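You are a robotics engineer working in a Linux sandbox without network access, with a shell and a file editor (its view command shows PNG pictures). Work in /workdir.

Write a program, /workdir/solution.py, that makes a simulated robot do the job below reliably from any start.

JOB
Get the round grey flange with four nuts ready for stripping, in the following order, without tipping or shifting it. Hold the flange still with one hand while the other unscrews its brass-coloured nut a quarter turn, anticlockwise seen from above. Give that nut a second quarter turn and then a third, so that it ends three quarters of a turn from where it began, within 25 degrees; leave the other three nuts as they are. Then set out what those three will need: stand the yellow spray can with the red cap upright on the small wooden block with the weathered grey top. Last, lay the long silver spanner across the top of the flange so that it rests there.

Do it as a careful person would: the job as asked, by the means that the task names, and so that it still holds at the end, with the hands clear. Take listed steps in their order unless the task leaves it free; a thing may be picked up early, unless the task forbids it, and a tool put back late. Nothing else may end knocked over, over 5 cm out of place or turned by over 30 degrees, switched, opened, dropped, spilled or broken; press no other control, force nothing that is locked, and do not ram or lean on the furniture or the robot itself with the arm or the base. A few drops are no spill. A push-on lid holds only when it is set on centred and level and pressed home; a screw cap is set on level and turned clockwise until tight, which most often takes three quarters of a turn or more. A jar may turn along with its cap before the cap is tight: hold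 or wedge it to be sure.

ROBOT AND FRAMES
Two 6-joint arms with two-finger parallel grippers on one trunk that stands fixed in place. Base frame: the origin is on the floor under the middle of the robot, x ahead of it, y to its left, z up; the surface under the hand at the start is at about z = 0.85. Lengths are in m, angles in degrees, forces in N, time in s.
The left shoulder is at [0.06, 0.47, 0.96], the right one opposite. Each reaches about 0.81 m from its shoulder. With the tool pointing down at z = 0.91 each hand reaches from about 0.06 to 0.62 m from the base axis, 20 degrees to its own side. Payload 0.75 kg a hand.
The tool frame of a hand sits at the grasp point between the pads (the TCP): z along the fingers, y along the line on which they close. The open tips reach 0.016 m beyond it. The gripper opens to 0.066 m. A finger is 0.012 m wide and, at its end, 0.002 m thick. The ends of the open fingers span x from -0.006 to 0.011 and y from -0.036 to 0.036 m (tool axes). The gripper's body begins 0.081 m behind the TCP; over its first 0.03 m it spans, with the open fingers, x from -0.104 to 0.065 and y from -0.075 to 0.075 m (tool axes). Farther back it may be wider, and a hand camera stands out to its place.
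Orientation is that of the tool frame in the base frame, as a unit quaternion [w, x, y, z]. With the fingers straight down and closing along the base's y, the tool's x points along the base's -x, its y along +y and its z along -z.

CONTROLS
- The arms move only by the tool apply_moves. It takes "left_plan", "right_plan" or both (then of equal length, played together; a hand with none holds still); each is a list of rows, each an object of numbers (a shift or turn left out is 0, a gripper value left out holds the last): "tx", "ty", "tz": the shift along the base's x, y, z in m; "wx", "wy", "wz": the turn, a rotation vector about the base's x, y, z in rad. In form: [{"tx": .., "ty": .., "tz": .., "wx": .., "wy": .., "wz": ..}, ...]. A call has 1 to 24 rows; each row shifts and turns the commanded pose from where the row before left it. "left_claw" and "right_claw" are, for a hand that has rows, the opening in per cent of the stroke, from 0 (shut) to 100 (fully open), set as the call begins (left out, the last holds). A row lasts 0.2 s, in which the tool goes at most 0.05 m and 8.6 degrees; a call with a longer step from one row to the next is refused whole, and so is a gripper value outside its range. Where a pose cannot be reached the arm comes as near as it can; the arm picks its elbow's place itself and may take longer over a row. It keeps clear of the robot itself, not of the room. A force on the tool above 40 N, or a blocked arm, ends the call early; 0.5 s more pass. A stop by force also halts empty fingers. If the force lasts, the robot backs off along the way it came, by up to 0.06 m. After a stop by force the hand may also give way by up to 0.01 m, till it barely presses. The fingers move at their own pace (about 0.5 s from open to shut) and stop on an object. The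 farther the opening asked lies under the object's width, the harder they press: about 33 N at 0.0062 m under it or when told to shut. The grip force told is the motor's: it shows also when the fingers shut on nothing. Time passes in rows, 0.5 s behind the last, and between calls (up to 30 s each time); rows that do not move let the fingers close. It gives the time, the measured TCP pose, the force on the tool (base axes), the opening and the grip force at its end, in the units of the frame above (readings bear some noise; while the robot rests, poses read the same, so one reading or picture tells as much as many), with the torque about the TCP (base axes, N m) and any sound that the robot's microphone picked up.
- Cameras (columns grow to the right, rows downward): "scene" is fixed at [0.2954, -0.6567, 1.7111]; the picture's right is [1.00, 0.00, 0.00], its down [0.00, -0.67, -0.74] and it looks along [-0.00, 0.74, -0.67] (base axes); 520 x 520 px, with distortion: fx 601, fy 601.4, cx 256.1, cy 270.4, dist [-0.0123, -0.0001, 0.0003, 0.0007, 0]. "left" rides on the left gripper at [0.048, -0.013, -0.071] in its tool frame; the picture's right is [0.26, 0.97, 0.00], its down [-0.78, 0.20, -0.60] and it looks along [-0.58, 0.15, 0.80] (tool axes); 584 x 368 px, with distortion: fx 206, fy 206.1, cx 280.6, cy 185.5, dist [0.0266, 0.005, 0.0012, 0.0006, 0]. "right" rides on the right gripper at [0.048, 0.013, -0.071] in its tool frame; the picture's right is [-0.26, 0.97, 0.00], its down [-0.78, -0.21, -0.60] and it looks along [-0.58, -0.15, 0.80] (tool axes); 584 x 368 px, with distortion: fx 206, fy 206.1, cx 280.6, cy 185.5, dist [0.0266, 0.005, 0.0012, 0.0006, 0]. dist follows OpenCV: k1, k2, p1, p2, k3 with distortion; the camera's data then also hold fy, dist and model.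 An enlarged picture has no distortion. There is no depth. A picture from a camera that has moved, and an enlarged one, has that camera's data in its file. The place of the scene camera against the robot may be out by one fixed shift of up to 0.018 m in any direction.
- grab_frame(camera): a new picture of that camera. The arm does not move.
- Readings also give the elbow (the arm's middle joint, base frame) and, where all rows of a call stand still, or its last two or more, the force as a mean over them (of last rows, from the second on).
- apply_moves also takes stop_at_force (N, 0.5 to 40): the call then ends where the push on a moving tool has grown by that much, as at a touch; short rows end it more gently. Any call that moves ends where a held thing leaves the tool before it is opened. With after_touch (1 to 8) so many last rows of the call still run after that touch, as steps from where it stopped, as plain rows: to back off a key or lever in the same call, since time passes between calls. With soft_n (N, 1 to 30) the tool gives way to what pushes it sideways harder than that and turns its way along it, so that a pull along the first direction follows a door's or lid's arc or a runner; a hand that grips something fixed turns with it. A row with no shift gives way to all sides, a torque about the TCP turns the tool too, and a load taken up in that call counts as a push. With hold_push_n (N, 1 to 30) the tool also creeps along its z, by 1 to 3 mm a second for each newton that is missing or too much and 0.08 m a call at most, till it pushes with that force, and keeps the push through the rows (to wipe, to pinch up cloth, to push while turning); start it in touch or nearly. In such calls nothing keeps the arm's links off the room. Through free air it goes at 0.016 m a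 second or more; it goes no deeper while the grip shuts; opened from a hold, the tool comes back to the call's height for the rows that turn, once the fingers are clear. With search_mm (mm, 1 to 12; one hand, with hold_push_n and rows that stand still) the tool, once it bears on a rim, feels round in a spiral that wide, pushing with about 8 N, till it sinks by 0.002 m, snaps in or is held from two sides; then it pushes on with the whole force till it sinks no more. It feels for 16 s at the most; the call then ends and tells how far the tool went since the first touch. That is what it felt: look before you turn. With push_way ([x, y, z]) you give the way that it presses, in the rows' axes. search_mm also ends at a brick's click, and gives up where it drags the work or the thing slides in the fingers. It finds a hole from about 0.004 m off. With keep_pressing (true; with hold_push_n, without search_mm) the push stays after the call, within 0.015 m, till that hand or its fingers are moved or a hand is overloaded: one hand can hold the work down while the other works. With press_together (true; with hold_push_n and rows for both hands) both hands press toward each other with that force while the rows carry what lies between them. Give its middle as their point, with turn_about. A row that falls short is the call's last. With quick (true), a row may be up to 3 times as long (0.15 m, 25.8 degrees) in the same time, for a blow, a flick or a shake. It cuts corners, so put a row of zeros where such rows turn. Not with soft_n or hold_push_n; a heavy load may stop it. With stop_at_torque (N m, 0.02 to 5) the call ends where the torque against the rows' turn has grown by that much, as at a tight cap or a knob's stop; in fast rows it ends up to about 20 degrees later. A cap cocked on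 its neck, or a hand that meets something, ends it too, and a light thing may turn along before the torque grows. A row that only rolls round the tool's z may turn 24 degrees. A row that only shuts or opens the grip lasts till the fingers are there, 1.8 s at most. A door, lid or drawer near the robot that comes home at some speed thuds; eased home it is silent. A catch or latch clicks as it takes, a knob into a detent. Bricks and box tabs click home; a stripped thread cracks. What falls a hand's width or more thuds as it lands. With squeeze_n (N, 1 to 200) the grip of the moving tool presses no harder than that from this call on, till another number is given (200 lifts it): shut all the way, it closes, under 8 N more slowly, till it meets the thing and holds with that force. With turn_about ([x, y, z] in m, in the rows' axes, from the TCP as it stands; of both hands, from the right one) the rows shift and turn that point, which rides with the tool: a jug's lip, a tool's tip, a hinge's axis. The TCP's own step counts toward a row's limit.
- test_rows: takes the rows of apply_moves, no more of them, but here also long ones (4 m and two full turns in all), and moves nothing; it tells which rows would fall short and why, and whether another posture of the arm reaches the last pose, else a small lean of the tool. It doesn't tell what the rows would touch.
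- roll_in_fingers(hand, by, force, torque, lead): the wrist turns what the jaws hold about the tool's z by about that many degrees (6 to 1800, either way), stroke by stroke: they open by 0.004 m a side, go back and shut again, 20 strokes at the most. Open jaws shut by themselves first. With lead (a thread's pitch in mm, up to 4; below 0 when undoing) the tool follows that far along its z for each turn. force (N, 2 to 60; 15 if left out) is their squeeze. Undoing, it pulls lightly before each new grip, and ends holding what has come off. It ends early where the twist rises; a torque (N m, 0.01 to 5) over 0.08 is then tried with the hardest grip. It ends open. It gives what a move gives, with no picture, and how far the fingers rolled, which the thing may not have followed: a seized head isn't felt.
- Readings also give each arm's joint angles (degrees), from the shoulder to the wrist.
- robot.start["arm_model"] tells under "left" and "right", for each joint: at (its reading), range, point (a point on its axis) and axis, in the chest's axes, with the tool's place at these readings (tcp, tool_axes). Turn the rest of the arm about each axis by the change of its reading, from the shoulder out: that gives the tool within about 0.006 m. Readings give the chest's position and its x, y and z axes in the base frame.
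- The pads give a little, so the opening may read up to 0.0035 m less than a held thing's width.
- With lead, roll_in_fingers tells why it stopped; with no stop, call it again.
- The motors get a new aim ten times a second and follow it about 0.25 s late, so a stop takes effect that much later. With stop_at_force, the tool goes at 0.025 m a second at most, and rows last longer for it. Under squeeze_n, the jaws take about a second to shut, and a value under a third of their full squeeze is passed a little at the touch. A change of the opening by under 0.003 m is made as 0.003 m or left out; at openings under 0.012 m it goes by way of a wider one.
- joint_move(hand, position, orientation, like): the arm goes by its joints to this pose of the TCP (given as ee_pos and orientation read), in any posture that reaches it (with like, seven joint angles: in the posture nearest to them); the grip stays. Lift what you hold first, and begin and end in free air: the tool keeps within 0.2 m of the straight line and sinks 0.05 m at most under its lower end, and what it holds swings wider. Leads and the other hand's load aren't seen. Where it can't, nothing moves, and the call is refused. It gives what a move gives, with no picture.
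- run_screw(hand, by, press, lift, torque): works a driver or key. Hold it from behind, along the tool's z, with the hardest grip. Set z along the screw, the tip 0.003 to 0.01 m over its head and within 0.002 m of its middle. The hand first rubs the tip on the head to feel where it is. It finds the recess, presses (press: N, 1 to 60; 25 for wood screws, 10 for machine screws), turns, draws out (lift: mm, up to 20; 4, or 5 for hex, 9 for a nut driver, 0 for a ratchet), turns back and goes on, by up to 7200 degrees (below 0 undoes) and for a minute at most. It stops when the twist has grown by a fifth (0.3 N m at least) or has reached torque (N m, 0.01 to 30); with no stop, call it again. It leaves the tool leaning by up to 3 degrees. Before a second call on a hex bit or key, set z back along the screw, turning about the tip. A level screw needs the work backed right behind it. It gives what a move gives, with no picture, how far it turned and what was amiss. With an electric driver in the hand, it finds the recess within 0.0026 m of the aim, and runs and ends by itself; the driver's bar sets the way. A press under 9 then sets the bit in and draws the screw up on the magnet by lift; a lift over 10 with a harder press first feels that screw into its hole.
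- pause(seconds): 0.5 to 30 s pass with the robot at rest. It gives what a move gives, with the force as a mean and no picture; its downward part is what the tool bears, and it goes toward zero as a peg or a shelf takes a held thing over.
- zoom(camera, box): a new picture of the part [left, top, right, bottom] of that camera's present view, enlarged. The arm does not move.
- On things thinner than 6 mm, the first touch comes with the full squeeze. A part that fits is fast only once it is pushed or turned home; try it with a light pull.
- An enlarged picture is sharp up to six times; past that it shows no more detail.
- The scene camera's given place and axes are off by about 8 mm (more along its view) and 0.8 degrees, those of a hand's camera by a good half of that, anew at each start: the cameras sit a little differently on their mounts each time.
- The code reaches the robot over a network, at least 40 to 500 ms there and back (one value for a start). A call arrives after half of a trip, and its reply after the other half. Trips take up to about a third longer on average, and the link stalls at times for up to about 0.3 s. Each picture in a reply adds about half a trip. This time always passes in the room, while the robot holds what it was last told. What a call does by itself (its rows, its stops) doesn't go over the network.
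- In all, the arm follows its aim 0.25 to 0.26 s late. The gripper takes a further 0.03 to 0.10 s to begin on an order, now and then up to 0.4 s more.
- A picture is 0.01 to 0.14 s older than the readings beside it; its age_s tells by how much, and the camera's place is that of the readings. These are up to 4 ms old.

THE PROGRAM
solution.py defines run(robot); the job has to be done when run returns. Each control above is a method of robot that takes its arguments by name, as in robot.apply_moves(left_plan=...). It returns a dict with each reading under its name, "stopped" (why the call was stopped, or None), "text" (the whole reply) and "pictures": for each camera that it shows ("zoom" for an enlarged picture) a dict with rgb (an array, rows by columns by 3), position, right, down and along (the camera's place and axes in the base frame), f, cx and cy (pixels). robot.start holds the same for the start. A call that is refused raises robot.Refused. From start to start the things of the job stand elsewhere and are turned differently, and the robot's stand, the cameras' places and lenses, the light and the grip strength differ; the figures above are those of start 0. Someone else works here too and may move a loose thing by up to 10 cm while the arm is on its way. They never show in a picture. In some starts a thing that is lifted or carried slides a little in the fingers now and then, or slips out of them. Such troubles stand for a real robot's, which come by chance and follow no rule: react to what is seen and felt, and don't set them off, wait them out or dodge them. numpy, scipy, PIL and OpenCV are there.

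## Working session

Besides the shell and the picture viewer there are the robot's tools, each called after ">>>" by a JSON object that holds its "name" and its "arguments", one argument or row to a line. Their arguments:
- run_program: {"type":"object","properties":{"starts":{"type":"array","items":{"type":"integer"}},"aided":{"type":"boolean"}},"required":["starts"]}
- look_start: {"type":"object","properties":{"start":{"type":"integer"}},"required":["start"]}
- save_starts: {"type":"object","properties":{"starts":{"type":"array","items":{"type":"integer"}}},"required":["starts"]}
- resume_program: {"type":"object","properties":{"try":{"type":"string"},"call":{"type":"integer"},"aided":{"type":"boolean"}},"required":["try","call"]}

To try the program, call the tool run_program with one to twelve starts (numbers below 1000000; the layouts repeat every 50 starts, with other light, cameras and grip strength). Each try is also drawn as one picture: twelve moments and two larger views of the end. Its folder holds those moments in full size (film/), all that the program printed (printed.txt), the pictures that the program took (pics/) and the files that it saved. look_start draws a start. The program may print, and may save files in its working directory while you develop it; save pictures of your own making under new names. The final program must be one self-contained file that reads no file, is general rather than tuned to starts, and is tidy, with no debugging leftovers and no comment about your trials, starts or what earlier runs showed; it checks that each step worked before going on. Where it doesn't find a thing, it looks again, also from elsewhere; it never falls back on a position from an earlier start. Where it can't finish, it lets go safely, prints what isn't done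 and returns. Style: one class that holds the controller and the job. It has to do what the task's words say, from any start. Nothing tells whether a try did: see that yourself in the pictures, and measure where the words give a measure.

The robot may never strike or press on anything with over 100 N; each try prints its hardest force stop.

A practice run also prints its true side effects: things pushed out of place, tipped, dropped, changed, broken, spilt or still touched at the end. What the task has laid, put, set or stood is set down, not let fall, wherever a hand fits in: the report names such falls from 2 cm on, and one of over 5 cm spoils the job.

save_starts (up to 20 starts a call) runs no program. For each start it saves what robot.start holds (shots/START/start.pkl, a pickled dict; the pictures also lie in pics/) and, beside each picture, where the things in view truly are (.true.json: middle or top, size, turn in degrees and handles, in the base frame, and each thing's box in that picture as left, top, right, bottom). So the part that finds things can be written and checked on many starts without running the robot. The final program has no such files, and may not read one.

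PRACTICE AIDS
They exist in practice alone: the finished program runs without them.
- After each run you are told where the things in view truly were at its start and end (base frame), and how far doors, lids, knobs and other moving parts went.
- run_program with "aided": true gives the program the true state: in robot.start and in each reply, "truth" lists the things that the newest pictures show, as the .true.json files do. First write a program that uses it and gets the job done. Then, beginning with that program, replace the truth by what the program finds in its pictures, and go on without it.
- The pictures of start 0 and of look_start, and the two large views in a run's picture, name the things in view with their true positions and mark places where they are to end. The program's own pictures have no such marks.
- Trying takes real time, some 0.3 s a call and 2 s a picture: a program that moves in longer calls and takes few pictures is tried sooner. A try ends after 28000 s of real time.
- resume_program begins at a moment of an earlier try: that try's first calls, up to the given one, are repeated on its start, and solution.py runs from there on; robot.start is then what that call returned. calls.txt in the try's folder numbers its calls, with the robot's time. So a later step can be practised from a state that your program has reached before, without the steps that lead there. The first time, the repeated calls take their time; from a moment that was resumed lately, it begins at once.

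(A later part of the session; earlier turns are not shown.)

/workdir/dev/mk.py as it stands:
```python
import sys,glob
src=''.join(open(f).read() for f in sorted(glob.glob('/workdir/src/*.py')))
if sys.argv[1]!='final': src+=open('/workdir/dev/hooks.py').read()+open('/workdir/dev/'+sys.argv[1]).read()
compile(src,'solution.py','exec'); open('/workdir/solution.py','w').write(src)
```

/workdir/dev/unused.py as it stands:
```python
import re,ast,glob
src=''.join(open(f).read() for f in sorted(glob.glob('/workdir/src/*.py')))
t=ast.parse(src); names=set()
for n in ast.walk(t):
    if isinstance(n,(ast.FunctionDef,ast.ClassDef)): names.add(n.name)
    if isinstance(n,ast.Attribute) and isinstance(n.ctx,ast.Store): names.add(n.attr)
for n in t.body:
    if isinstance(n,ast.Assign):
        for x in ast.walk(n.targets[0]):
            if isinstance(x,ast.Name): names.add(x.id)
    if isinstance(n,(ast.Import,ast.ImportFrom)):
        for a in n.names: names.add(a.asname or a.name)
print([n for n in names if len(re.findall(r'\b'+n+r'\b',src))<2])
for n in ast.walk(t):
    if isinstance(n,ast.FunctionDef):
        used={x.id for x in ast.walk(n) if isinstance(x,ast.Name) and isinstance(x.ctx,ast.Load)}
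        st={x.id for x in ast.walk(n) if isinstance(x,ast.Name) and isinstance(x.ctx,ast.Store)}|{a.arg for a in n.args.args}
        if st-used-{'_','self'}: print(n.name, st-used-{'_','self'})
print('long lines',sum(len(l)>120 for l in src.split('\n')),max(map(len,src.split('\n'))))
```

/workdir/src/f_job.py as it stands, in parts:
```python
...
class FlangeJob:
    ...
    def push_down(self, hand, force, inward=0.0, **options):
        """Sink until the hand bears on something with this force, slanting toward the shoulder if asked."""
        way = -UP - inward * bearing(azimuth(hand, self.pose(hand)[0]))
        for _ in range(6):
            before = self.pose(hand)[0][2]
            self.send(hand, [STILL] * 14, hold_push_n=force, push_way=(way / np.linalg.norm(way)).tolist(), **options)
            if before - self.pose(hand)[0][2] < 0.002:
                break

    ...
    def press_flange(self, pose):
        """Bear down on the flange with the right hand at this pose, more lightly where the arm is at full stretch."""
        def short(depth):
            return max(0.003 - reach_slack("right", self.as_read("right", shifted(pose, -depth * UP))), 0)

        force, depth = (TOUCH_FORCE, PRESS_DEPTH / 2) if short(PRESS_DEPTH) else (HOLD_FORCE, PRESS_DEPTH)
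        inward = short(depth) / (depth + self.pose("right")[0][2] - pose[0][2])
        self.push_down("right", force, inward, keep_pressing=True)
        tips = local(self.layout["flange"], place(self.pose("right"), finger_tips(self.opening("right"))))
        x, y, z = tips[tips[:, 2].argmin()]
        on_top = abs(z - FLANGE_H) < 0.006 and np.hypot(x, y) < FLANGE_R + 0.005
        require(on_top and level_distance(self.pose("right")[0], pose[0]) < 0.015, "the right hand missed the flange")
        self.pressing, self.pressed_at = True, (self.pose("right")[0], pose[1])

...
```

```bash
cd /workdir/dev; python3 mk.py final; for r in 85 135; do echo "--- $r"; grep -n " R14 \| R[0-9] \|!!!\|hold miss\|^== stand_can" ../runs/034_start$r/log.txt | awk '/stand_can/{exit}1' | sed 's/ gap .*N o / o/; s/stopped in row.*/STOP/; s/_claw//; s/hold_push_n=//; s/keep_pressing=True//' | cut -c1-150 | tail -n +6; done | head -90
```

```text
--- 85
69:#25 t110 R3 [545.3 138.9 937.1] cmd [-1.1 0.6 -9.3] 0d err [0.6 -0.3 -0.5] rot 0.9 F [1 4 3] o[1159.3] 0 
72:#26 t113 R14 3  [544.2 140.4 925.3] cmd [0.0 0.0 0.0] 0d err [-1.1 1.5 -11.8] rot 1.6 F [-6 -10 10] o[1159.4] 0 
73:#27 t116 R14 3  [544.2 140.5 925.3] cmd [0.0 0.0 0.0] 0d err [0.0 0.1 0.0] rot 1.6 F [-8 -10 12] o[1159.5] 1 
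74:  = hold miss [0.6 2.3 1.0] tip r [61.1 1.2] slack [7.1]
110:#45 t140 R2 [544.6 139.8 925.7] cmd [0.0 0.0 0.0] 2d err [1.1 -1.4 0.1] rot 0.1 F [-5 -13 5] o[908.8] -5 
112:#46 t144 R14 3  [545.3 141.8 925.5] cmd [0.0 0.0 0.0] 0d err [0.7 2.0 -0.2] rot 2.7 F [-6 -6 14] o[909.6] -3 
167:#77 t183 R2 [544.5 141.8 928.7] cmd [0.0 0.0 0.0] 3d err [-0.4 -0.2 2.0] rot 0.2 F [-2 -3 2] o[908.0] 11 
169:#78 t186 R14 3  [544.4 144.4 925.5] cmd [0.0 0.0 0.0] 0d err [-0.1 2.6 -3.2] rot 2.7 F [-5 -2 12] o[907.9] 8 
170:#79 t190 R14 3  [544.4 144.6 925.3] cmd [0.0 0.0 0.0] 0d err [0.0 0.2 -0.2] rot 2.7 F [-12 -15 19] o[907.9] 7 
171:!!! Trouble: the right hand missed the flange.
178:#85 t204 R7 [541.5 143.6 925.2] cmd [-0.8 -1.0 40.0] 3d err [-1.8 -0.7 -40.2] rot 0.5 F [6 8 -7] o[1184.2] 1 
179:#86 t206 R7 [545.4 143.5 944.0] cmd [1.8 0.7 40.2] 0d err [2.1 -0.8 -21.4] rot 1.9 F [-1 -4 -5] o[1184.5] 1 
180:#87 t208 R4 [546.8 144.0 963.8] cmd [-2.1 0.8 21.4] 0d err [3.5 -0.3 -1.6] rot 2.0 F [-1 -4 -6] o[1184.6] 1 
183:#90 t218 R1 right=100.0 [306.8 -559.5 1204.0] cmd [0.0 0.0 0.0] 0d err [-0.4 -0.2 0.8] rot 2.3 F [-1 1 -11] o[1185.6] 2 
226:#104 t289 R1 right=0.0 [477.6 -17.6 1016.7] cmd [0.0 0.0 0.0] 0d err [-0.4 -1.1 -7.5] rot 1.9 F [-18 -20 -9] o[1160.7] 1 
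228:#106 t295 R3 [555.7 120.3 946.9] cmd [4.5 3.5 -10.3] 0d err [-0.8 1.9 -0.5] rot 2.5 F [-16 -29 2] o[1160.9] 1 
235:#108 t304 R4 [548.9 120.7 917.0] cmd [-8.9 3.4 -15.5] 1d err [2.1 -3.0 -14.4] rot 3.0 F [12 21 -2] o[1161.2] 1 
236:#109 t305 R2 [546.7 124.6 928.6] cmd [-2.1 3.0 3.1] 0d err [-0.1 0.9 8.5] rot 2.5 F [-15 -25 1] o[1161.2] 1 
242:#111 t307 R3 [545.8 124.5 920.1] cmd [-0.8 -0.1 -11.5] 0d err [-0.1 -0.0 3.0] rot 2.1 F [8 14 2] o[1161.1] 0 
245:#112 t311 R14 6  [546.5 126.3 903.2] cmd [0.0 0.0 0.0] 0d err [0.7 1.8 -16.9] rot 1.5 F [1 4 9] o[1161.2] 0 
246:#113 t314 R14 6  [546.7 127.3 903.0] cmd [0.0 0.0 0.0] 0d err [0.2 1.0 -0.2] rot 1.8 F [-6 -11 12] o[1161.2] 1 
247:  = hold miss [2.6 2.7 0.4] tip r [64.2 -0.2] slack [7.0]
328:#154 t366 R2 [547.8 127.7 911.7] cmd [0.0 0.0 0.0] 2d err [1.4 -1.3 8.2] rot 0.7 F [-13 -26 6] o[910.6] -1 
330:#155 t369 R14 3  [548.5 130.2 902.7] cmd [0.0 0.0 0.0] 0d err [0.7 2.5 -9.0] rot 3.1 F [2 6 10] o[910.7] 0 
331:#156 t373 R14 3  [548.7 130.1 902.7] cmd [0.0 0.0 0.0] 0d err [0.2 -0.1 0.0] rot 3.0 F [-2 -5 9] o[910.5] 0 
353:#169 t387 R2 [549.3 129.7 911.9] cmd [0.0 0.0 0.0] 3d err [1.0 -0.7 9.0] rot 0.8 F [-10 -22 6] o[910.6] -1 
355:#170 t390 R14 3  [547.4 130.8 902.0] cmd [0.0 0.0 0.0] 0d err [-1.9 1.1 -9.9] rot 4.1 F [7 14 8] o[910.8] -1 
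356:#171 t394 R14 3  [547.3 130.9 902.0] cmd [0.0 0.0 0.0] 0d err [-0.1 0.1 0.0] rot 4.2 F [3 6 10] o[910.9] -0 
396:#192 t420 R2 [547.9 130.2 911.6] cmd [0.0 0.0 0.0] 4d err [0.2 -0.4 9.0] rot 0.7 F [-12 -25 6] o[906.1] 12 
398:#193 t424 R14 3  [546.1 131.4 902.2] cmd [0.0 0.0 0.0] 0d err [-1.8 1.2 -9.4] rot 3.8 F [8 15 8] o[906.0] 8 
399:#194 t428 R14 3  [545.8 131.5 902.0] cmd [0.0 0.0 0.0] 0d err [-0.3 0.1 -0.2] rot 4.1 F [3 8 9] o[906.0] 8 
446:#220 t460 R2 [546.5 130.6 911.6] cmd [0.0 0.0 0.0] 4d err [0.6 -0.8 8.6] rot 0.8 F [-12 -26 6] o[907.7] -4 
448:#221 t463 R14 3  [545.5 131.9 902.2] cmd [0.0 0.0 0.0] 0d err [-1.0 1.3 -9.4] rot 3.6 F [6 16 8] o[908.0] -2 
449:#222 t467 R14 3  [545.4 132.0 902.2] cmd [0.0 0.0 0.0] 0d err [-0.1 0.1 0.0] rot 3.7 F [4 10 10] o[907.9] -0 
488:#247 t501 R7 [544.5 131.6 913.3] cmd [-0.1 -0.1 40.0] 0d err [-0.8 -0.0 -29.7] rot 2.4 F [-1 -4 -8] o[1185.2] 4 
489:#248 t503 R5 [545.4 133.3 946.4] cmd [0.8 0.0 29.7] 0d err [0.1 1.7 3.4] rot 2.1 F [-2 -5 -7] o[1185.0] 3 
492:#251 t515 R3 [311.3 -559.9 1210.0] cmd [-29.6 -9.7 6.4] 5d err [-0.3 0.7 -0.1] rot 1.2 F [11 -3 12] o[1185.6] 3 
493:#252 t516 R1 right=100.0 [310.1 -560.3 1209.6] cmd [0.0 0.0 0.0] 0d err [-1.2 -0.4 -0.4] rot 1.0 F [11 -2 13] o[1185.7] 3 
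--- 135
65:#23 t99 R3 [545.5 137.1 936.7] cmd [-0.4 0.6 -8.4] 0d err [-0.1 -0.5 -1.3] rot 0.8 F [3 4 3] o[1156.9] -0 
68:#24 t102 R14 6  [544.7 139.1 925.0] cmd [0.0 0.0 0.0] 0d err [-0.8 2.0 -11.7] rot 2.1 F [-11 -16 16] o[1157.0] 0 
69:#25 t106 R14 6  [545.0 139.1 925.3] cmd [0.0 0.0 0.0] 0d err [0.3 0.0 0.3] rot 1.8 F [-8 -13 15] o[1157.1] 1 
70:  = hold miss [0.6 2.8 0.1] tip r [60.2 0.3] slack [7.5]
144:#62 t153 R2 [545.3 138.5 925.8] cmd [0.0 0.0 0.0] 3d err [0.4 -1.1 0.1] rot 0.4 F [-6 -14 4] o[909.9] 0 
146:#63 t156 R14 3  [545.9 140.6 925.6] cmd [0.0 0.0 0.0] 0d err [0.6 2.1 -0.2] rot 2.6 F [-7 -7 13] o[909.7] 1 
155:#67 t160 R2 [544.8 140.7 925.9] cmd [0.0 0.0 0.0] 3d err [-1.2 -0.2 -0.1] rot 0.4 F [-8 -16 5] o[911.0] -4 
157:#68 t163 R14 3  [546.3 141.6 925.9] cmd [0.0 0.0 0.0] 0d err [1.5 0.9 0.0] rot 1.7 F [-2 3 7] o[911.7] -2 
158:!!! Trouble: the right hand missed the flange.
174:#79 t184 R7 [546.7 141.9 939.1] cmd [-0.1 -0.2 40.0] 0d err [0.6 0.3 -27.2] rot 2.2 F [-1 -4 -6] o[1165.5] 9 
175:#80 t186 R5 [547.4 142.9 967.1] cmd [-0.6 -0.3 27.2] 0d err [1.3 1.3 0.8] rot 2.1 F [-0 -4 -7] o[1165.4] 9 
178:#83 t199 R4 [307.7 -560.3 1207.7] cmd [-60.2 -19.5 10.6] 7d err [-1.9 -1.8 2.0] rot 1.8 F [11 -2 10] o[1165.1] 4 
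179:#84 t200 R1 right=100.0 [306.1 -559.6 1207.2] cmd [0.0 0.0 0.0] 0d err [-1.6 0.7 -0.5] rot 1.9 F [6 -2 3] o[1165.1] 3 
211:#95 t239 R2 [479.8 -14.7 1024.7] cmd [3.0 3.3 -15.0] 0d err [0.7 0.9 -0.4] rot 1.6 F [4 5 8] o[1157.2] 3 
223:#99 t272 R1 right=93.9 [478.5 -14.8 1016.7] cmd [0.0 0.0 0.0] 0d err [-1.3 -0.1 -8.0] rot 1.9 F [-17 -21 -9] o[1158.2] 1 
225:#101 t279 R3 [560.8 129.8 967.8] cmd [2.2 4.1 -10.6] 0d err [1.1 -0.3 0.1] rot 3.4 F [-12 -26 2] o[1158.4] 0 
232:#103 t288 R4 [547.2 138.0 947.6] cmd [-13.1 6.8 -16.0] 2d err [-0.5 1.4 -4.2] rot 3.2 F [3 6 -0] o[1158.7] 1 
238:#105 t290 R3 [547.4 137.0 938.7] cmd [0.0 0.4 -10.6] 0d err [0.2 -1.4 1.7] rot 3.3 F [-2 -5 3] o[1158.9] -0 
241:#106 t293 R14 6  [547.2 139.1 923.0] cmd [0.0 0.0 0.0] 0d err [-0.2 2.1 -15.7] rot 1.1 F [0 7 10] o[1159.0] 0 
242:#107 t297 R14 6  [547.1 139.4 923.0] cmd [0.0 0.0 0.0] 0d err [-0.1 0.3 0.0] rot 0.9 F [-4 -2 13] o[1159.0] 0 
243:  = hold miss [1.0 3.5 -0.1] tip r [62.1 0.1] slack [4.9]
331:#150 t350 R2 [547.3 139.6 924.4] cmd [0.0 0.0 0.0] 1d err [0.2 0.5 0.9] rot 0.3 F [4 12 -4] o[909.1] -3 
333:#151 t353 R14 3  [546.6 142.3 923.0] cmd [0.0 0.0 0.0] 0d err [-0.7 2.7 -1.4] rot 2.8 F [-2 5 8] o[909.4] -2 
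377:#175 t382 R2 [545.8 143.1 933.2] cmd [0.0 0.0 0.0] 3d err [-0.9 0.7 9.3] rot 0.6 F [-8 -22 8] o[907.3] 14 
379:#176 t386 R14 3  [546.3 144.6 923.3] cmd [0.0 0.0 0.0] 0d err [0.5 1.5 -9.9] rot 2.6 F [-6 -9 15] o[907.1] 9 
380:#177 t389 R14 3  [546.5 144.6 923.3] cmd [0.0 0.0 0.0] 0d err [0.2 0.0 0.0] rot 2.3 F [-4 -7 12] o[907.1] 7 
381:!!! Trouble: the right hand missed the flange.
398:#189 t414 R7 [545.2 142.3 936.9] cmd [-1.6 -2.0 40.0] 0d err [0.5 -0.3 -27.3] rot 2.2 F [-1 -4 -6] o[1162.7] 6 
399:#190 t416 R5 [546.6 144.4 981.7] cmd [-0.5 0.3 27.3] 0d err [1.9 1.8 17.5] rot 1.0 F [-4 -13 -1] o[1162.6] 6 
402:#193 t430 R9 [309.3 -561.1 1193.7] cmd [-136.6 -68.5 14.4] 43d err [-0.3 -3.6 5.8] rot 2.5 F [12 -4 11] o[1163.8] 1 
403:#194 t431 R1 right=100.0 [309.1 -561.0 1193.3] cmd [0.0 0.0 0.0] 0d err [-0.2 0.1 -0.4] rot 2.6 F [11 -4 10] o[1163.9] 0 
446:#208 t502 R1 right=0.0 [477.1 -14.8 1014.1] cmd [0.0 0.0 0.0] 0d err [-0.9 0.3 -10.8] rot 2.7 F [-3 -4 -1] o[1158.1] 1 
448:#210 t509 R3 [558.7 118.7 949.4] cmd [3.1 5.7 -11.7] 0d err [0.0 -0.5 0.1] rot 2.3 F [-14 -27 2] o[1158.3] 2 
455:#212 t519 R4 [550.7 123.0 936.0] cmd [-9.1 3.6 -16.2] 3d err [1.1 0.7 2.8] rot 1.9 F [0 -2 2] o[1158.8] 1 
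461:#214 t521 R3 [549.1 122.2 917.4] cmd [-1.6 0.2 -15.4] 0d err [0.0 -1.0 -3.2] rot 2.4 F [6 12 2] o[1158.9] 0 
464:#215 t524 R14 6  [549.9 124.8 903.6] cmd [0.0 0.0 0.0] 0d err [0.8 2.6 -13.8] rot 2.3 F [-5 -8 13] o[1159.0] 2 
465:#216 t528 R14 6  [550.0 125.3 903.5] cmd [0.0 0.0 0.0] 0d err [0.1 0.5 -0.1] rot 2.3 F [-3 -4 12] o[1159.1] -0 
466:  = hold miss [4.1 1.8 -0.5] tip r [64.0 -0.9] slack [3.9]
548:#258 t580 R2 [548.7 126.5 903.5] cmd [0.0 0.0 0.0] 2d err [-1.0 0.8 -0.4] rot 0.1 F [-3 -3 1] o[903.9] 12 
550:#259 t584 R14 3  [550.7 128.9 902.6] cmd [0.0 0.0 0.0] 0d err [2.0 2.4 -0.9] rot 2.5 F [4 10 6] o[903.9] 10 
584:#279 t613 R7 [549.1 127.0 914.1] cmd [-1.4 -1.7 40.0] 0d err [-0.5 -0.5 -28.7] rot 2.3 F [-1 -3 -8] o[1185.4] 3 
585:#280 t615 R5 [551.0 129.1 952.9] cmd [0.5 0.5 28.7] 0d err [1.4 1.6 10.1] rot 1.5 F [-2 -4 -5] o[1185.5] 2 
588:#283 t628 R3 [310.5 -558.9 1202.2] cmd [-29.6 -9.6 6.1] 5d err [-1.5 -0.2 0.2] rot 0.7 F [10 -1 8] o[1186.2] 2 
589:#284 t629 R1 right=100.0 [310.0 -559.0 1202.3] cmd [0.0 0.0 0.0] 0d err [-0.5 -0.1 0.1] rot 0.7 F [10 -4 8] o[1186.3] 1 
```

```bash
cd /workdir; ls; wc -l src/*.py solution.py; python3 dev/unused.py; awk 'length>120' src/*.py | head
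```

```text
dev
pics
runs
shots
solution.py
src
start0
    40 src/a_head.py
    97 src/b_geom.py
   478 src/c_vision.py
   172 src/d_body.py
   205 src/e_plan.py
   722 src/f_job.py
  1714 solution.py
  3428 total
['__init__']
spanner_outline {'eye'}
cost {'angle'}
long lines 0 120
```

```bash
cd /workdir; cat src/f_job.py | sed -n 1,420p
```

```text
# ------------------------------------------------------ the controller and job

ROW_KEYS = ("tx", "ty", "tz", "wx", "wy", "wz")
STILL = np.zeros(6)
OTHER = dict(left="right", right="left")
THINGS = ("flange", "can", "block", "spanner", "beam")
ATTEMPTS, HOLD_FORCE, TOUCH_FORCE, LONGEST_STROKE, CAN_HOVER = 8, 6, 3, 33.0, 0.032
HELD_GAPS, RELEASE_GAP = dict(can=(0.046, 0.059), spanner=(0.009, 0.018)), dict(can=FULL_GAP, spanner=0.032)

# What a hand holds: the thing, its pose in the tool frame, and its pose before it was taken.
Load = namedtuple("Load", "name pose source")


def require(condition, trouble):
    if not condition:
        raise RuntimeError(trouble)


def in_steps(change, length):
    """A shift and a rotation vector split into equal steps that are short enough for rows."""
    count = int(max(np.linalg.norm(change[:3]) / length, np.degrees(np.linalg.norm(change[3:])) / 6.5)) + 1
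    return [change / count] * count


class FlangeJob:
    """Drives the robot through the job. A step that goes wrong raises RuntimeError and is begun afresh."""

    def __init__(self, robot):
        self.robot, self.state = robot, robot.start
        self.start_poses = {hand: self.reading(hand) for hand in HANDS}
        self.aimed_axes = {hand: self.reading(hand)[1] for hand in HANDS}
        self.skew = {hand: np.eye(3) for hand in HANDS}
        self.rise = {hand: 0.0 for hand in HANDS}
        self.flange_seen = {}
        self.camera_error = {camera: np.zeros(3) for camera in (*HANDS, "scene")}
        self.load = {hand: None for hand in HANDS}
        self.layout, self.overviews = {}, []
        self.fallen, self.failed_holds, self.failed_ways, self.missed_grips = set(), [], [], []
        self.pressing, self.pressed_at = False, None
        self.turned, self.corner, self.unseen_stroke = 0.0, None, 0.0

    # Readings and their corrections

    def reading(self, hand):
        axes = Rotation.from_quat(np.roll(self.state[hand + "_orientation"], -1)).as_matrix()
        return np.array(self.state[hand + "_ee_pos"]), axes

    def skew_at(self, hand, position):
        """The turn from the hand's read axes to its true ones; it goes round with the arm."""
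        frame = turn(UP, azimuth(hand, position))
        return frame @ self.skew[hand] @ frame.T

    def as_read(self, hand, pose):
        return pose[0] - self.rise[hand] * UP, self.skew_at(hand, pose[0]).T @ pose[1]

    def as_read_at_flange(self, hand, pose):
        """The same where the layout agrees with the other arm: each finds the flange in a place of its own."""
        return self.as_read(hand, shifted(pose, self.flange_seen[hand][0] - self.layout["flange"][0]))

    def pose(self, hand):
        position, axes = self.reading(hand)
        return position + self.rise[hand] * UP, self.skew_at(hand, position) @ axes

    def opening(self, hand):
        return self.state[hand + "_finger_gap"]

    def level(self, hand, seen, yaw=None):
        """Correct the hand's readings so that the flange it saw stands on the bench, with this yaw if given."""
        tcp = self.pose(hand)[0]
        fix = Rotation.from_rotvec(swing_between(seen[1][:, 2], UP)).as_matrix()
        if yaw is not None:
            fix = turn(UP, yaw - heading(fix @ seen[1][:, 0])) @ fix
        frame = turn(UP, azimuth(hand, tcp))
        origin = tcp + fix @ (seen[0] - tcp)
        self.skew[hand] = frame.T @ fix @ frame @ self.skew[hand]
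        self.rise[hand] += BENCH_Z - origin[2]
        self.flange_seen[hand] = on_bench(origin[0], origin[1], heading(fix @ seen[1][:, 0]))
        return self.flange_seen[hand]

    def shift_layout(self, shift):
        self.layout = {name: shifted(pose, shift) for name, pose in self.layout.items()}
        self.overviews = [dict(view, position=view["position"] + shift) for view in self.overviews]
        self.camera_error["scene"] += shift

    # Moving

    def send(self, hand, steps, **options):
        """Run steps (a shift and a rotation vector each) as rows. Tells whether the robot stopped short."""
        for first in range(0, len(steps), 24):
            batch = steps[first:first + 24]
            for step in batch:
                self.aimed_axes[hand] = Rotation.from_rotvec(step[3:]).as_matrix() @ self.aimed_axes[hand]
            rows = [dict(zip(ROW_KEYS, step.tolist())) for step in batch]
            self.state = self.robot.apply_moves(**{hand + "_plan": rows}, **options)
            stopped = bool(self.state["stopped"]) or "out of reach" in self.state["text"]
            if stopped:
                self.aimed_axes[hand] = self.reading(hand)[1]
            if self.state["stopped"]:  # that also ends the other hand's push, and it aims at where it has sagged to
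                self.pressing, self.aimed_axes[OTHER[hand]] = False, self.reading(OTHER[hand])[1]
            self.check_load(hand)
            if stopped:
                return True
        return False

    def follow(self, hand, poses, stride):
        """Move from where the hand is through poses; the rows get shorter near full stretch."""
        steps, last = [], (self.reading(hand)[0], self.aimed_axes[hand])
        for pose in poses:
            target = self.as_read(hand, pose)
            change = np.r_[target[0] - last[0], rotvec(target[1] @ last[1].T)]
            steps += in_steps(change, min(stride, max(0.008, 0.4 * reach_slack(hand, target))))
            last = target
        return self.send(hand, steps + [STILL])

    def settle(self, hand, pose, level=0.002, upright=0.004, tries=10):
        """Close in on a pose nearby, from above where it lies lower. Tells whether the soft joints got there."""
        gain, before, resisted, play = 1.0, 0.0, 0.0, 0.04
        for attempt in range(tries + 1):
            error = pose[0] - self.pose(hand)[0]
            askew = np.degrees(np.linalg.norm(rotvec(self.as_read(hand, pose)[1] @ self.aimed_axes[hand].T)))
            there = np.hypot(*error[:2]) < level and abs(error[2]) < upright and askew < 1.5
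            bearing_down = error[2] < 0 and self.state[hand + "_force"][2] > 20
            if there or attempt == tries or resisted > play or bearing_down:
                return there
            bounced = error[2] * before < 0 and abs(error[2]) > upright
            gain, before = (0.3 * gain if bounced else min(2 * gain, 1.0)), error[2]
            rise = gain * (error[2] + 0.35 * max(-error[2] - upright, 0))
            self.follow(hand, [shifted(pose, (rise - error[2]) * UP)], 0.012)
            sunk = pose[0][2] - error[2] - self.pose(hand)[0][2]
            resisted = resisted - rise if sunk < 0.002 < -rise else 0.0
            play = 0.04 if rise > 0 else 0.012 if sunk > 0.002 else play  # the joints stick only on turning back

    def lift(self, hand, by, way=UP):
        """Draw the hand away by most of this distance. It aims straight up until the sticking joints follow."""
        start = self.pose(hand)
        for _ in range(7):
            moved = self.pose(hand)[0] - start[0]
            if moved @ way > 0.7 * by:
                break
            shift = by * way if moved[2] > 0.002 or way is UP else 0.018 * UP
            self.follow(hand, [within_reach(hand, shifted(start, shift), 0.006)], 0.012)

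    def travel(self, hand, pose, lowest=0.0):
        """Go to a pose in free air, over the things that are in the way."""
        load = self.load[hand]
        room = dict(without(self.layout, load and load.name), hand=self.pose(OTHER[hand]))
        points = load and place(load.pose, LOAD_POINTS[load.name])
        stride, stops = 0.02 if load else 0.035, 0.0
        while self.follow(hand, route(room, hand, self.pose(hand), pose, self.opening(hand), points, lowest), stride):
            stretched = reach_slack(hand, self.reading(hand)) < 0.025  # there the joints' friction reads as a force
            stride, stops = 0.012, stops + (0.2 if stretched else 1)
            require(stops < 3, f"the {hand} arm was stopped on its way")

    def park(self, hand):
        pose = SHOULDER[hand] + 0.26 * bearing(-20) + 0.20 * UP, tool_axes(-20, 80)
        if np.linalg.norm(pose[0] - self.pose(hand)[0]) > 0.05:
            self.travel(hand, pose)

    def grip(self, hand, gap):
        self.send(hand, [STILL], **{hand + "_claw": 100 * gap / FULL_GAP})

    def roll(self, hand, degrees):
        """Turn the wrist alone, anticlockwise seen from behind the hand."""
        self.send(hand, in_steps(np.r_[0, 0, 0, -np.radians(degrees) * self.aimed_axes[hand][:, 2]], 1) + [STILL])

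    def push_down(self, hand, force, inward=0.0, **options):
        """Sink until the hand bears on something with this force, slanting toward the shoulder if asked."""
        way = -UP - inward * bearing(azimuth(hand, self.pose(hand)[0]))
        for _ in range(6):
            before = self.pose(hand)[0][2]
            self.send(hand, [STILL] * 14, hold_push_n=force, push_way=(way / np.linalg.norm(way)).tolist(), **options)
            if before - self.pose(hand)[0][2] < 0.002:
                break

    # Looking

    def view(self, camera):
        return self.view_of(camera, self.robot.grab_frame(camera=camera)["pictures"][camera])

    def placed(self, camera, picture, taken_at=None):
        """A picture with its camera's place corrected, and carried along if the hand has moved since."""
        if camera == "scene":
            return dict(picture, position=picture["position"] + self.camera_error[camera])
        then, now = taken_at or self.reading(camera), self.pose(camera)
        position = place(now, local(then, picture["position"]) + self.camera_error[camera])
        axes = {axis: now[1] @ then[1].T @ picture[axis] for axis in ("right", "down", "along")}
        return dict(picture, position=position, **axes)

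    def view_of(self, camera, picture):
        """A picture without what the fingers hide in it, or for the scene camera the arms."""
        hulls = {hand: arm_hulls(hand, self.pose(hand), self.opening(hand)) for hand in HANDS}
        hiding = hulls["left"] + hulls["right"] if camera == "scene" else hulls[camera][:2]
        return masked(make_view(self.placed(camera, picture)), hiding, 0.2 if camera == "scene" else 0.7)

    def close_up(self, camera, point, radius):
        """An enlarged picture of what lies within a radius of a point."""
        whole = self.placed(camera, self.robot.start["pictures"][camera], self.start_poses.get(camera))
        height, width = whole["rgb"].shape[:2]
        depth = max((point - whole["position"]) @ whole["along"], 0.03)
        half = np.clip(radius * whole["f"] / depth, 16, height / 2)
        u, v = np.clip(project(whole, point), half, [width - half, height - half])
        box = [int(u - half), int(v - half), int(u + half), int(v + half)]
        return self.view_of(camera, self.robot.zoom(camera=camera, box=box)["pictures"]["zoom"])

    def calibrate(self, hand, view):
        """Find the camera's true place on the hand from where the open fingers show."""
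        pose, gap = self.pose(hand), self.opening(hand)
        bare = dict(view, clear=np.ones_like(view["clear"]))
        guesses = [shifted(pose, pose[1] @ [x, y, 0]) for x, y in product((-0.004, 0.004), repeat=2)]
        seen, support = fit_any(bare, lambda eye: fingers_outline(gap), guesses, [0.006] * 3 + [0.02] * 3, 0.005)
        if support > 0.7:
            self.camera_error[hand] = self.camera_error[hand] - local(pose, seen[0])
        return support > 0.7

    def look_from(self, hand, point, back, height, pitch):
        """Bring a hand's camera to bear on a point of the bench."""
        yaw = azimuth(hand, point)
        back = min(back, level_distance(point, SHOULDER[hand]) - 0.2)
        pose = on_bench(*point[:2])[0] - back * bearing(yaw) + height * UP, tool_axes(yaw, pitch)
        while hand_clearance(self.layout, hand, within_reach(hand, pose, 0.04), FULL_GAP) < 0.04 and pose[0][2] < 1.2:
            pose = shifted(pose, 0.02 * UP)
        self.travel(hand, within_reach(hand, pose, 0.04))

    def survey(self, *names):
        """Find things in the scene camera's picture. Returns the names of those that don't show."""
        view, missing = self.view("scene"), []
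        for name in names:
            seen = seek(view, self.layout, name, (0.45, 0.0), 0.62, 0.8)
            if seen is None:
                missing.append(name)
                continue
            if name == "flange":
                near = self.close_up("scene", place(seen, [0, 0, 0.02]), 0.11)
                seen = fit(near, flange_outline, seen, [0.03, 0.03, 0.03, 0.8, 0.8, 0.01], 0.003)[0]
                seen = face_brass(near, seen)[0]
                seen = through_nut(seen, fit_nut(near, seen))
                self.camera_error["scene"][2] += BENCH_Z - seen[0][2]
                view = dict(view, position=view["position"] + (BENCH_Z - seen[0][2]) * UP)
            self.layout[name] = at_rest(name, seen)
        self.overviews.append(view)
        return missing

    def find(self, *names):
        """Find things with the scene camera, else with the arms out of its way, else from the hands."""
        missing = self.survey(*names)
        if missing:
            for hand in HANDS:
                self.park(hand)
            missing = self.survey(*missing)
        for hand, y in (("left", 0.35), ("left", 0.05), ("right", -0.35), ("right", -0.05)):
            if missing:
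                self.look_from(hand, np.array([0.45, y]), 0.15, 0.30, 70)
                missing = [name for name in missing if not self.sight(hand, name, (0.45, y), 0.35)]
                self.park(hand)
        require(set(missing) <= {"beam"}, f"cannot find the {' or the '.join(missing)}")

    def sight(self, camera, name, near=None, reach=0.14):
        """Look for a thing near a point, or near its last place, and enter it in the layout. Tells whether it shows."""
        near = self.layout[name][0] if near is None else near
        view = self.close_up(camera, near + TOP[name] / 2 * UP, 0.18) if camera == "scene" else self.view(camera)
        seen = seek(view, self.layout, name, near, reach, 0.8 if camera == "scene" else 2)
        if seen is not None:
            self.layout[name] = at_rest(name, face_brass(view, seen)[0] if name == "flange" else seen)
        return seen is not None

    def sight_flange(self, hand, slant):
        """The flange and its brass nut as a hand sees them, near where the layout has them."""
        view, known = self.view(hand), self.layout["flange"]
        seen = locate_flange(view, known, 0.06, slant)
        require(seen is not None, "the flange is not where it was")
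        faced, clearness = face_brass(view, seen)
        if clearness < 0.3:
            faced = seen[0], seen[1] @ turn(UP, yaw_of(known) - yaw_of(seen))
        require(abs(wrap(yaw_of(faced) - yaw_of(known))) < 12, "the flange has been turned")
        nut = fit_nut(self.close_up(hand, place(faced, [BOLT_R, 0, BRASS_TOP]), 0.03), faced)
        return through_nut(faced, nut), nut

    def take_bearings(self, hand):
        """Bring a hand's readings and the layout into agreement by a look at the flange."""
        known = self.layout["flange"]
        shift = self.level(hand, self.sight_flange(hand, 4)[0], yaw_of(known))[0] - known[0]
        require(np.linalg.norm(shift) < 0.045, "the flange has been moved")
        self.shift_layout(shift)

    def level_on_flange(self, hand, reach=0.03):
        """The same without the yaw, for where little of the flange may show. Tells whether it did."""
        known = self.layout["flange"]
        seen = locate_flange(self.view(hand), known, reach, 2)
        if seen is not None:
            self.shift_layout(self.level(hand, seen)[0] - known[0])
        return seen is not None

    # The nut

    def plan_hands(self):
        """Plan both hands' places on the flange; the can is set aside if it leaves the right arm no way."""
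        def room_by_can(hold):
            pressing = compose(self.layout["flange"], hold.pose)
            return hand_clearance(dict(can=self.layout["can"]), "right", pressing, hold.gap)

        free = plan_hold(without(self.layout, "can"), self.as_read_at_flange, self.failed_holds)
        if room_by_can(free) < 0.05:
            self.look_at_can()
        if room_by_can(free) > 0.025:
            return free
        cramped = plan_hold(self.layout, self.as_read_at_flange, self.failed_holds)
        if cramped.cost < free.cost + 0.3 and room_by_can(cramped) > 0.022:
            return cramped
        self.set_can_aside(spots_aside(self.layout, free))
        return free

    def hold_flange(self, hold):
        """Press the right hand's fingertips on the flange."""
        def target(height):
            return shifted(compose(self.layout["flange"], hold.pose), height * UP)

        self.grip("right", hold.gap)
        self.travel("right", within_reach("right", target(0.065), 0.008))
        self.settle("right", target(0.05), 0.004, 0.008, 4)
        require(self.level_on_flange("right"), "the flange is not under the right hand")
        if hold.cost > 0.6:
            hold = plan_hold(self.layout, self.as_read_at_flange, self.failed_holds, like=hold)
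        self.settle("right", target(0.025), 0.004, 0.008, 4)
        self.level_on_flange("right")
        self.settle("right", target(0.012), 0.002, 0.007, 6)
        self.press_flange(target(0))

    def press_flange(self, pose):
        """Bear down on the flange with the right hand at this pose, more lightly where the arm is at full stretch."""
        def short(depth):
            return max(0.003 - reach_slack("right", self.as_read("right", shifted(pose, -depth * UP))), 0)

        force, depth = (TOUCH_FORCE, PRESS_DEPTH / 2) if short(PRESS_DEPTH) else (HOLD_FORCE, PRESS_DEPTH)
        inward = short(depth) / (depth + self.pose("right")[0][2] - pose[0][2])
        self.push_down("right", force, inward, keep_pressing=True)
        tips = local(self.layout["flange"], place(self.pose("right"), finger_tips(self.opening("right"))))
        x, y, z = tips[tips[:, 2].argmin()]
        on_top = abs(z - FLANGE_H) < 0.006 and np.hypot(x, y) < FLANGE_R + 0.005
        require(on_top and level_distance(self.pose("right")[0], pose[0]) < 0.015, "the right hand missed the flange")
        self.pressing, self.pressed_at = True, (self.pose("right")[0], pose[1])

    def press_again(self):
        pose = self.pose("right")[0], self.pressed_at[1]
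        self.follow("right", [pose], 0.012)
        self.press_flange(pose)

    def count_turn(self, nut):
        """Add up the nut's turn from where its corners point; they repeat every 60 degrees."""
        pose, support = nut
        require(support > 0.55, "the brass nut does not show clearly")
        corner = yaw_of(pose) - yaw_of(self.layout["flange"])
        if self.corner is not None:
            self.turned += self.unseen_stroke / 2 + wrap(corner - self.corner - self.unseen_stroke / 2, 60)
        self.corner, self.unseen_stroke = corner, 0.0

    def check_nut_from_above(self):
        seen, (nut, support) = self.sight_flange("left", 2)
        self.layout["flange"] = self.level("left", seen, yaw_of(self.layout["flange"]))
        self.count_turn((compose(self.layout["flange"], relative(seen, nut)), support))

    def check_nut_between_fingers(self):
        """Measure the nut from close by. Tells whether it showed well enough."""
        flange = self.layout["flange"]
        nut, support = fit_nut(self.close_up("left", place(flange, [BOLT_R, 0, BRASS_TOP]), 0.025), flange)
        if support > 0.7:
            self.layout["flange"] = shifted(flange, (nut[0] - place(flange, [BOLT_R, 0, 0])) * [1, 1, 0])
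            self.count_turn((nut, support))
        return support > 0.7

    def stroke(self, hold, most):
        """Take the nut by two flats and turn it by at most this much, within the wrist's free sector."""
        def flats():
            return hold.yaw + (self.corner + yaw_of(self.layout["flange"]) - hold.yaw + 3) % 60 - 3

        def at_nut(yaw):
            return nut_pose(self.layout["flange"], yaw, hold.lean)

        now, yaw = self.pose("left"), flats()
        if np.linalg.norm(now[0] - at_nut(yaw)[0]) > 0.012 or abs(wrap(yaw_of(now) - yaw_of(at_nut(yaw)))) > 10:
            self.rise_off_nut()
            self.settle("left", backed(at_nut(yaw), NUT_HOVER), 0.004, 0.008, 4)
            self.check_nut_from_above()
            yaw += wrap(flats() - yaw, 60)
            self.settle("left", backed(at_nut(yaw), NUT_HOVER - 0.008), 0.003, 0.009, 4)
            if not self.settle("left", at_nut(yaw), 0.002, 0.0033):
                return self.rise_off_nut()
            self.check_nut_between_fingers()
        if not self.settle("left", at_nut(yaw), 0.0025, 0.0033):
            return self.rise_off_nut()
        if not self.pressing:
            self.press_again()
        self.grip("left", 0.0)
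        if self.pressing and abs(self.opening("left") - NUT_FLATS) < 0.0035:
            self.unseen_stroke = min(most, LONGEST_STROKE, hold.yaw + STROKE_ROOM - 3 - yaw)
            self.roll("left", self.unseen_stroke)
        self.grip("left", NUT_GAP)
        if not self.check_nut_between_fingers():
            self.rise_off_nut()
            self.check_nut_from_above()

    def rise_off_nut(self):
        now = self.pose("left")
        missing = BENCH_Z + STUD_TOP + TIP_Z + 0.014 - now[0][2]
        if missing > 0:
            self.lift("left", missing + 0.003, -now[1][:, 2])

    def turn_nut(self):
        self.find(*THINGS)
        self.park("right")
        self.look_from("left", self.layout["flange"][0], 0.07, 0.17, 78)
        self.survey(*THINGS)
        self.take_bearings("left")
        self.park("left")
        self.look_from("right", self.layout["flange"][0], 0.13, 0.17, 60)
        self.take_bearings("right")
        self.survey("can", "block")
        hold = self.plan_hands()
        try:
```

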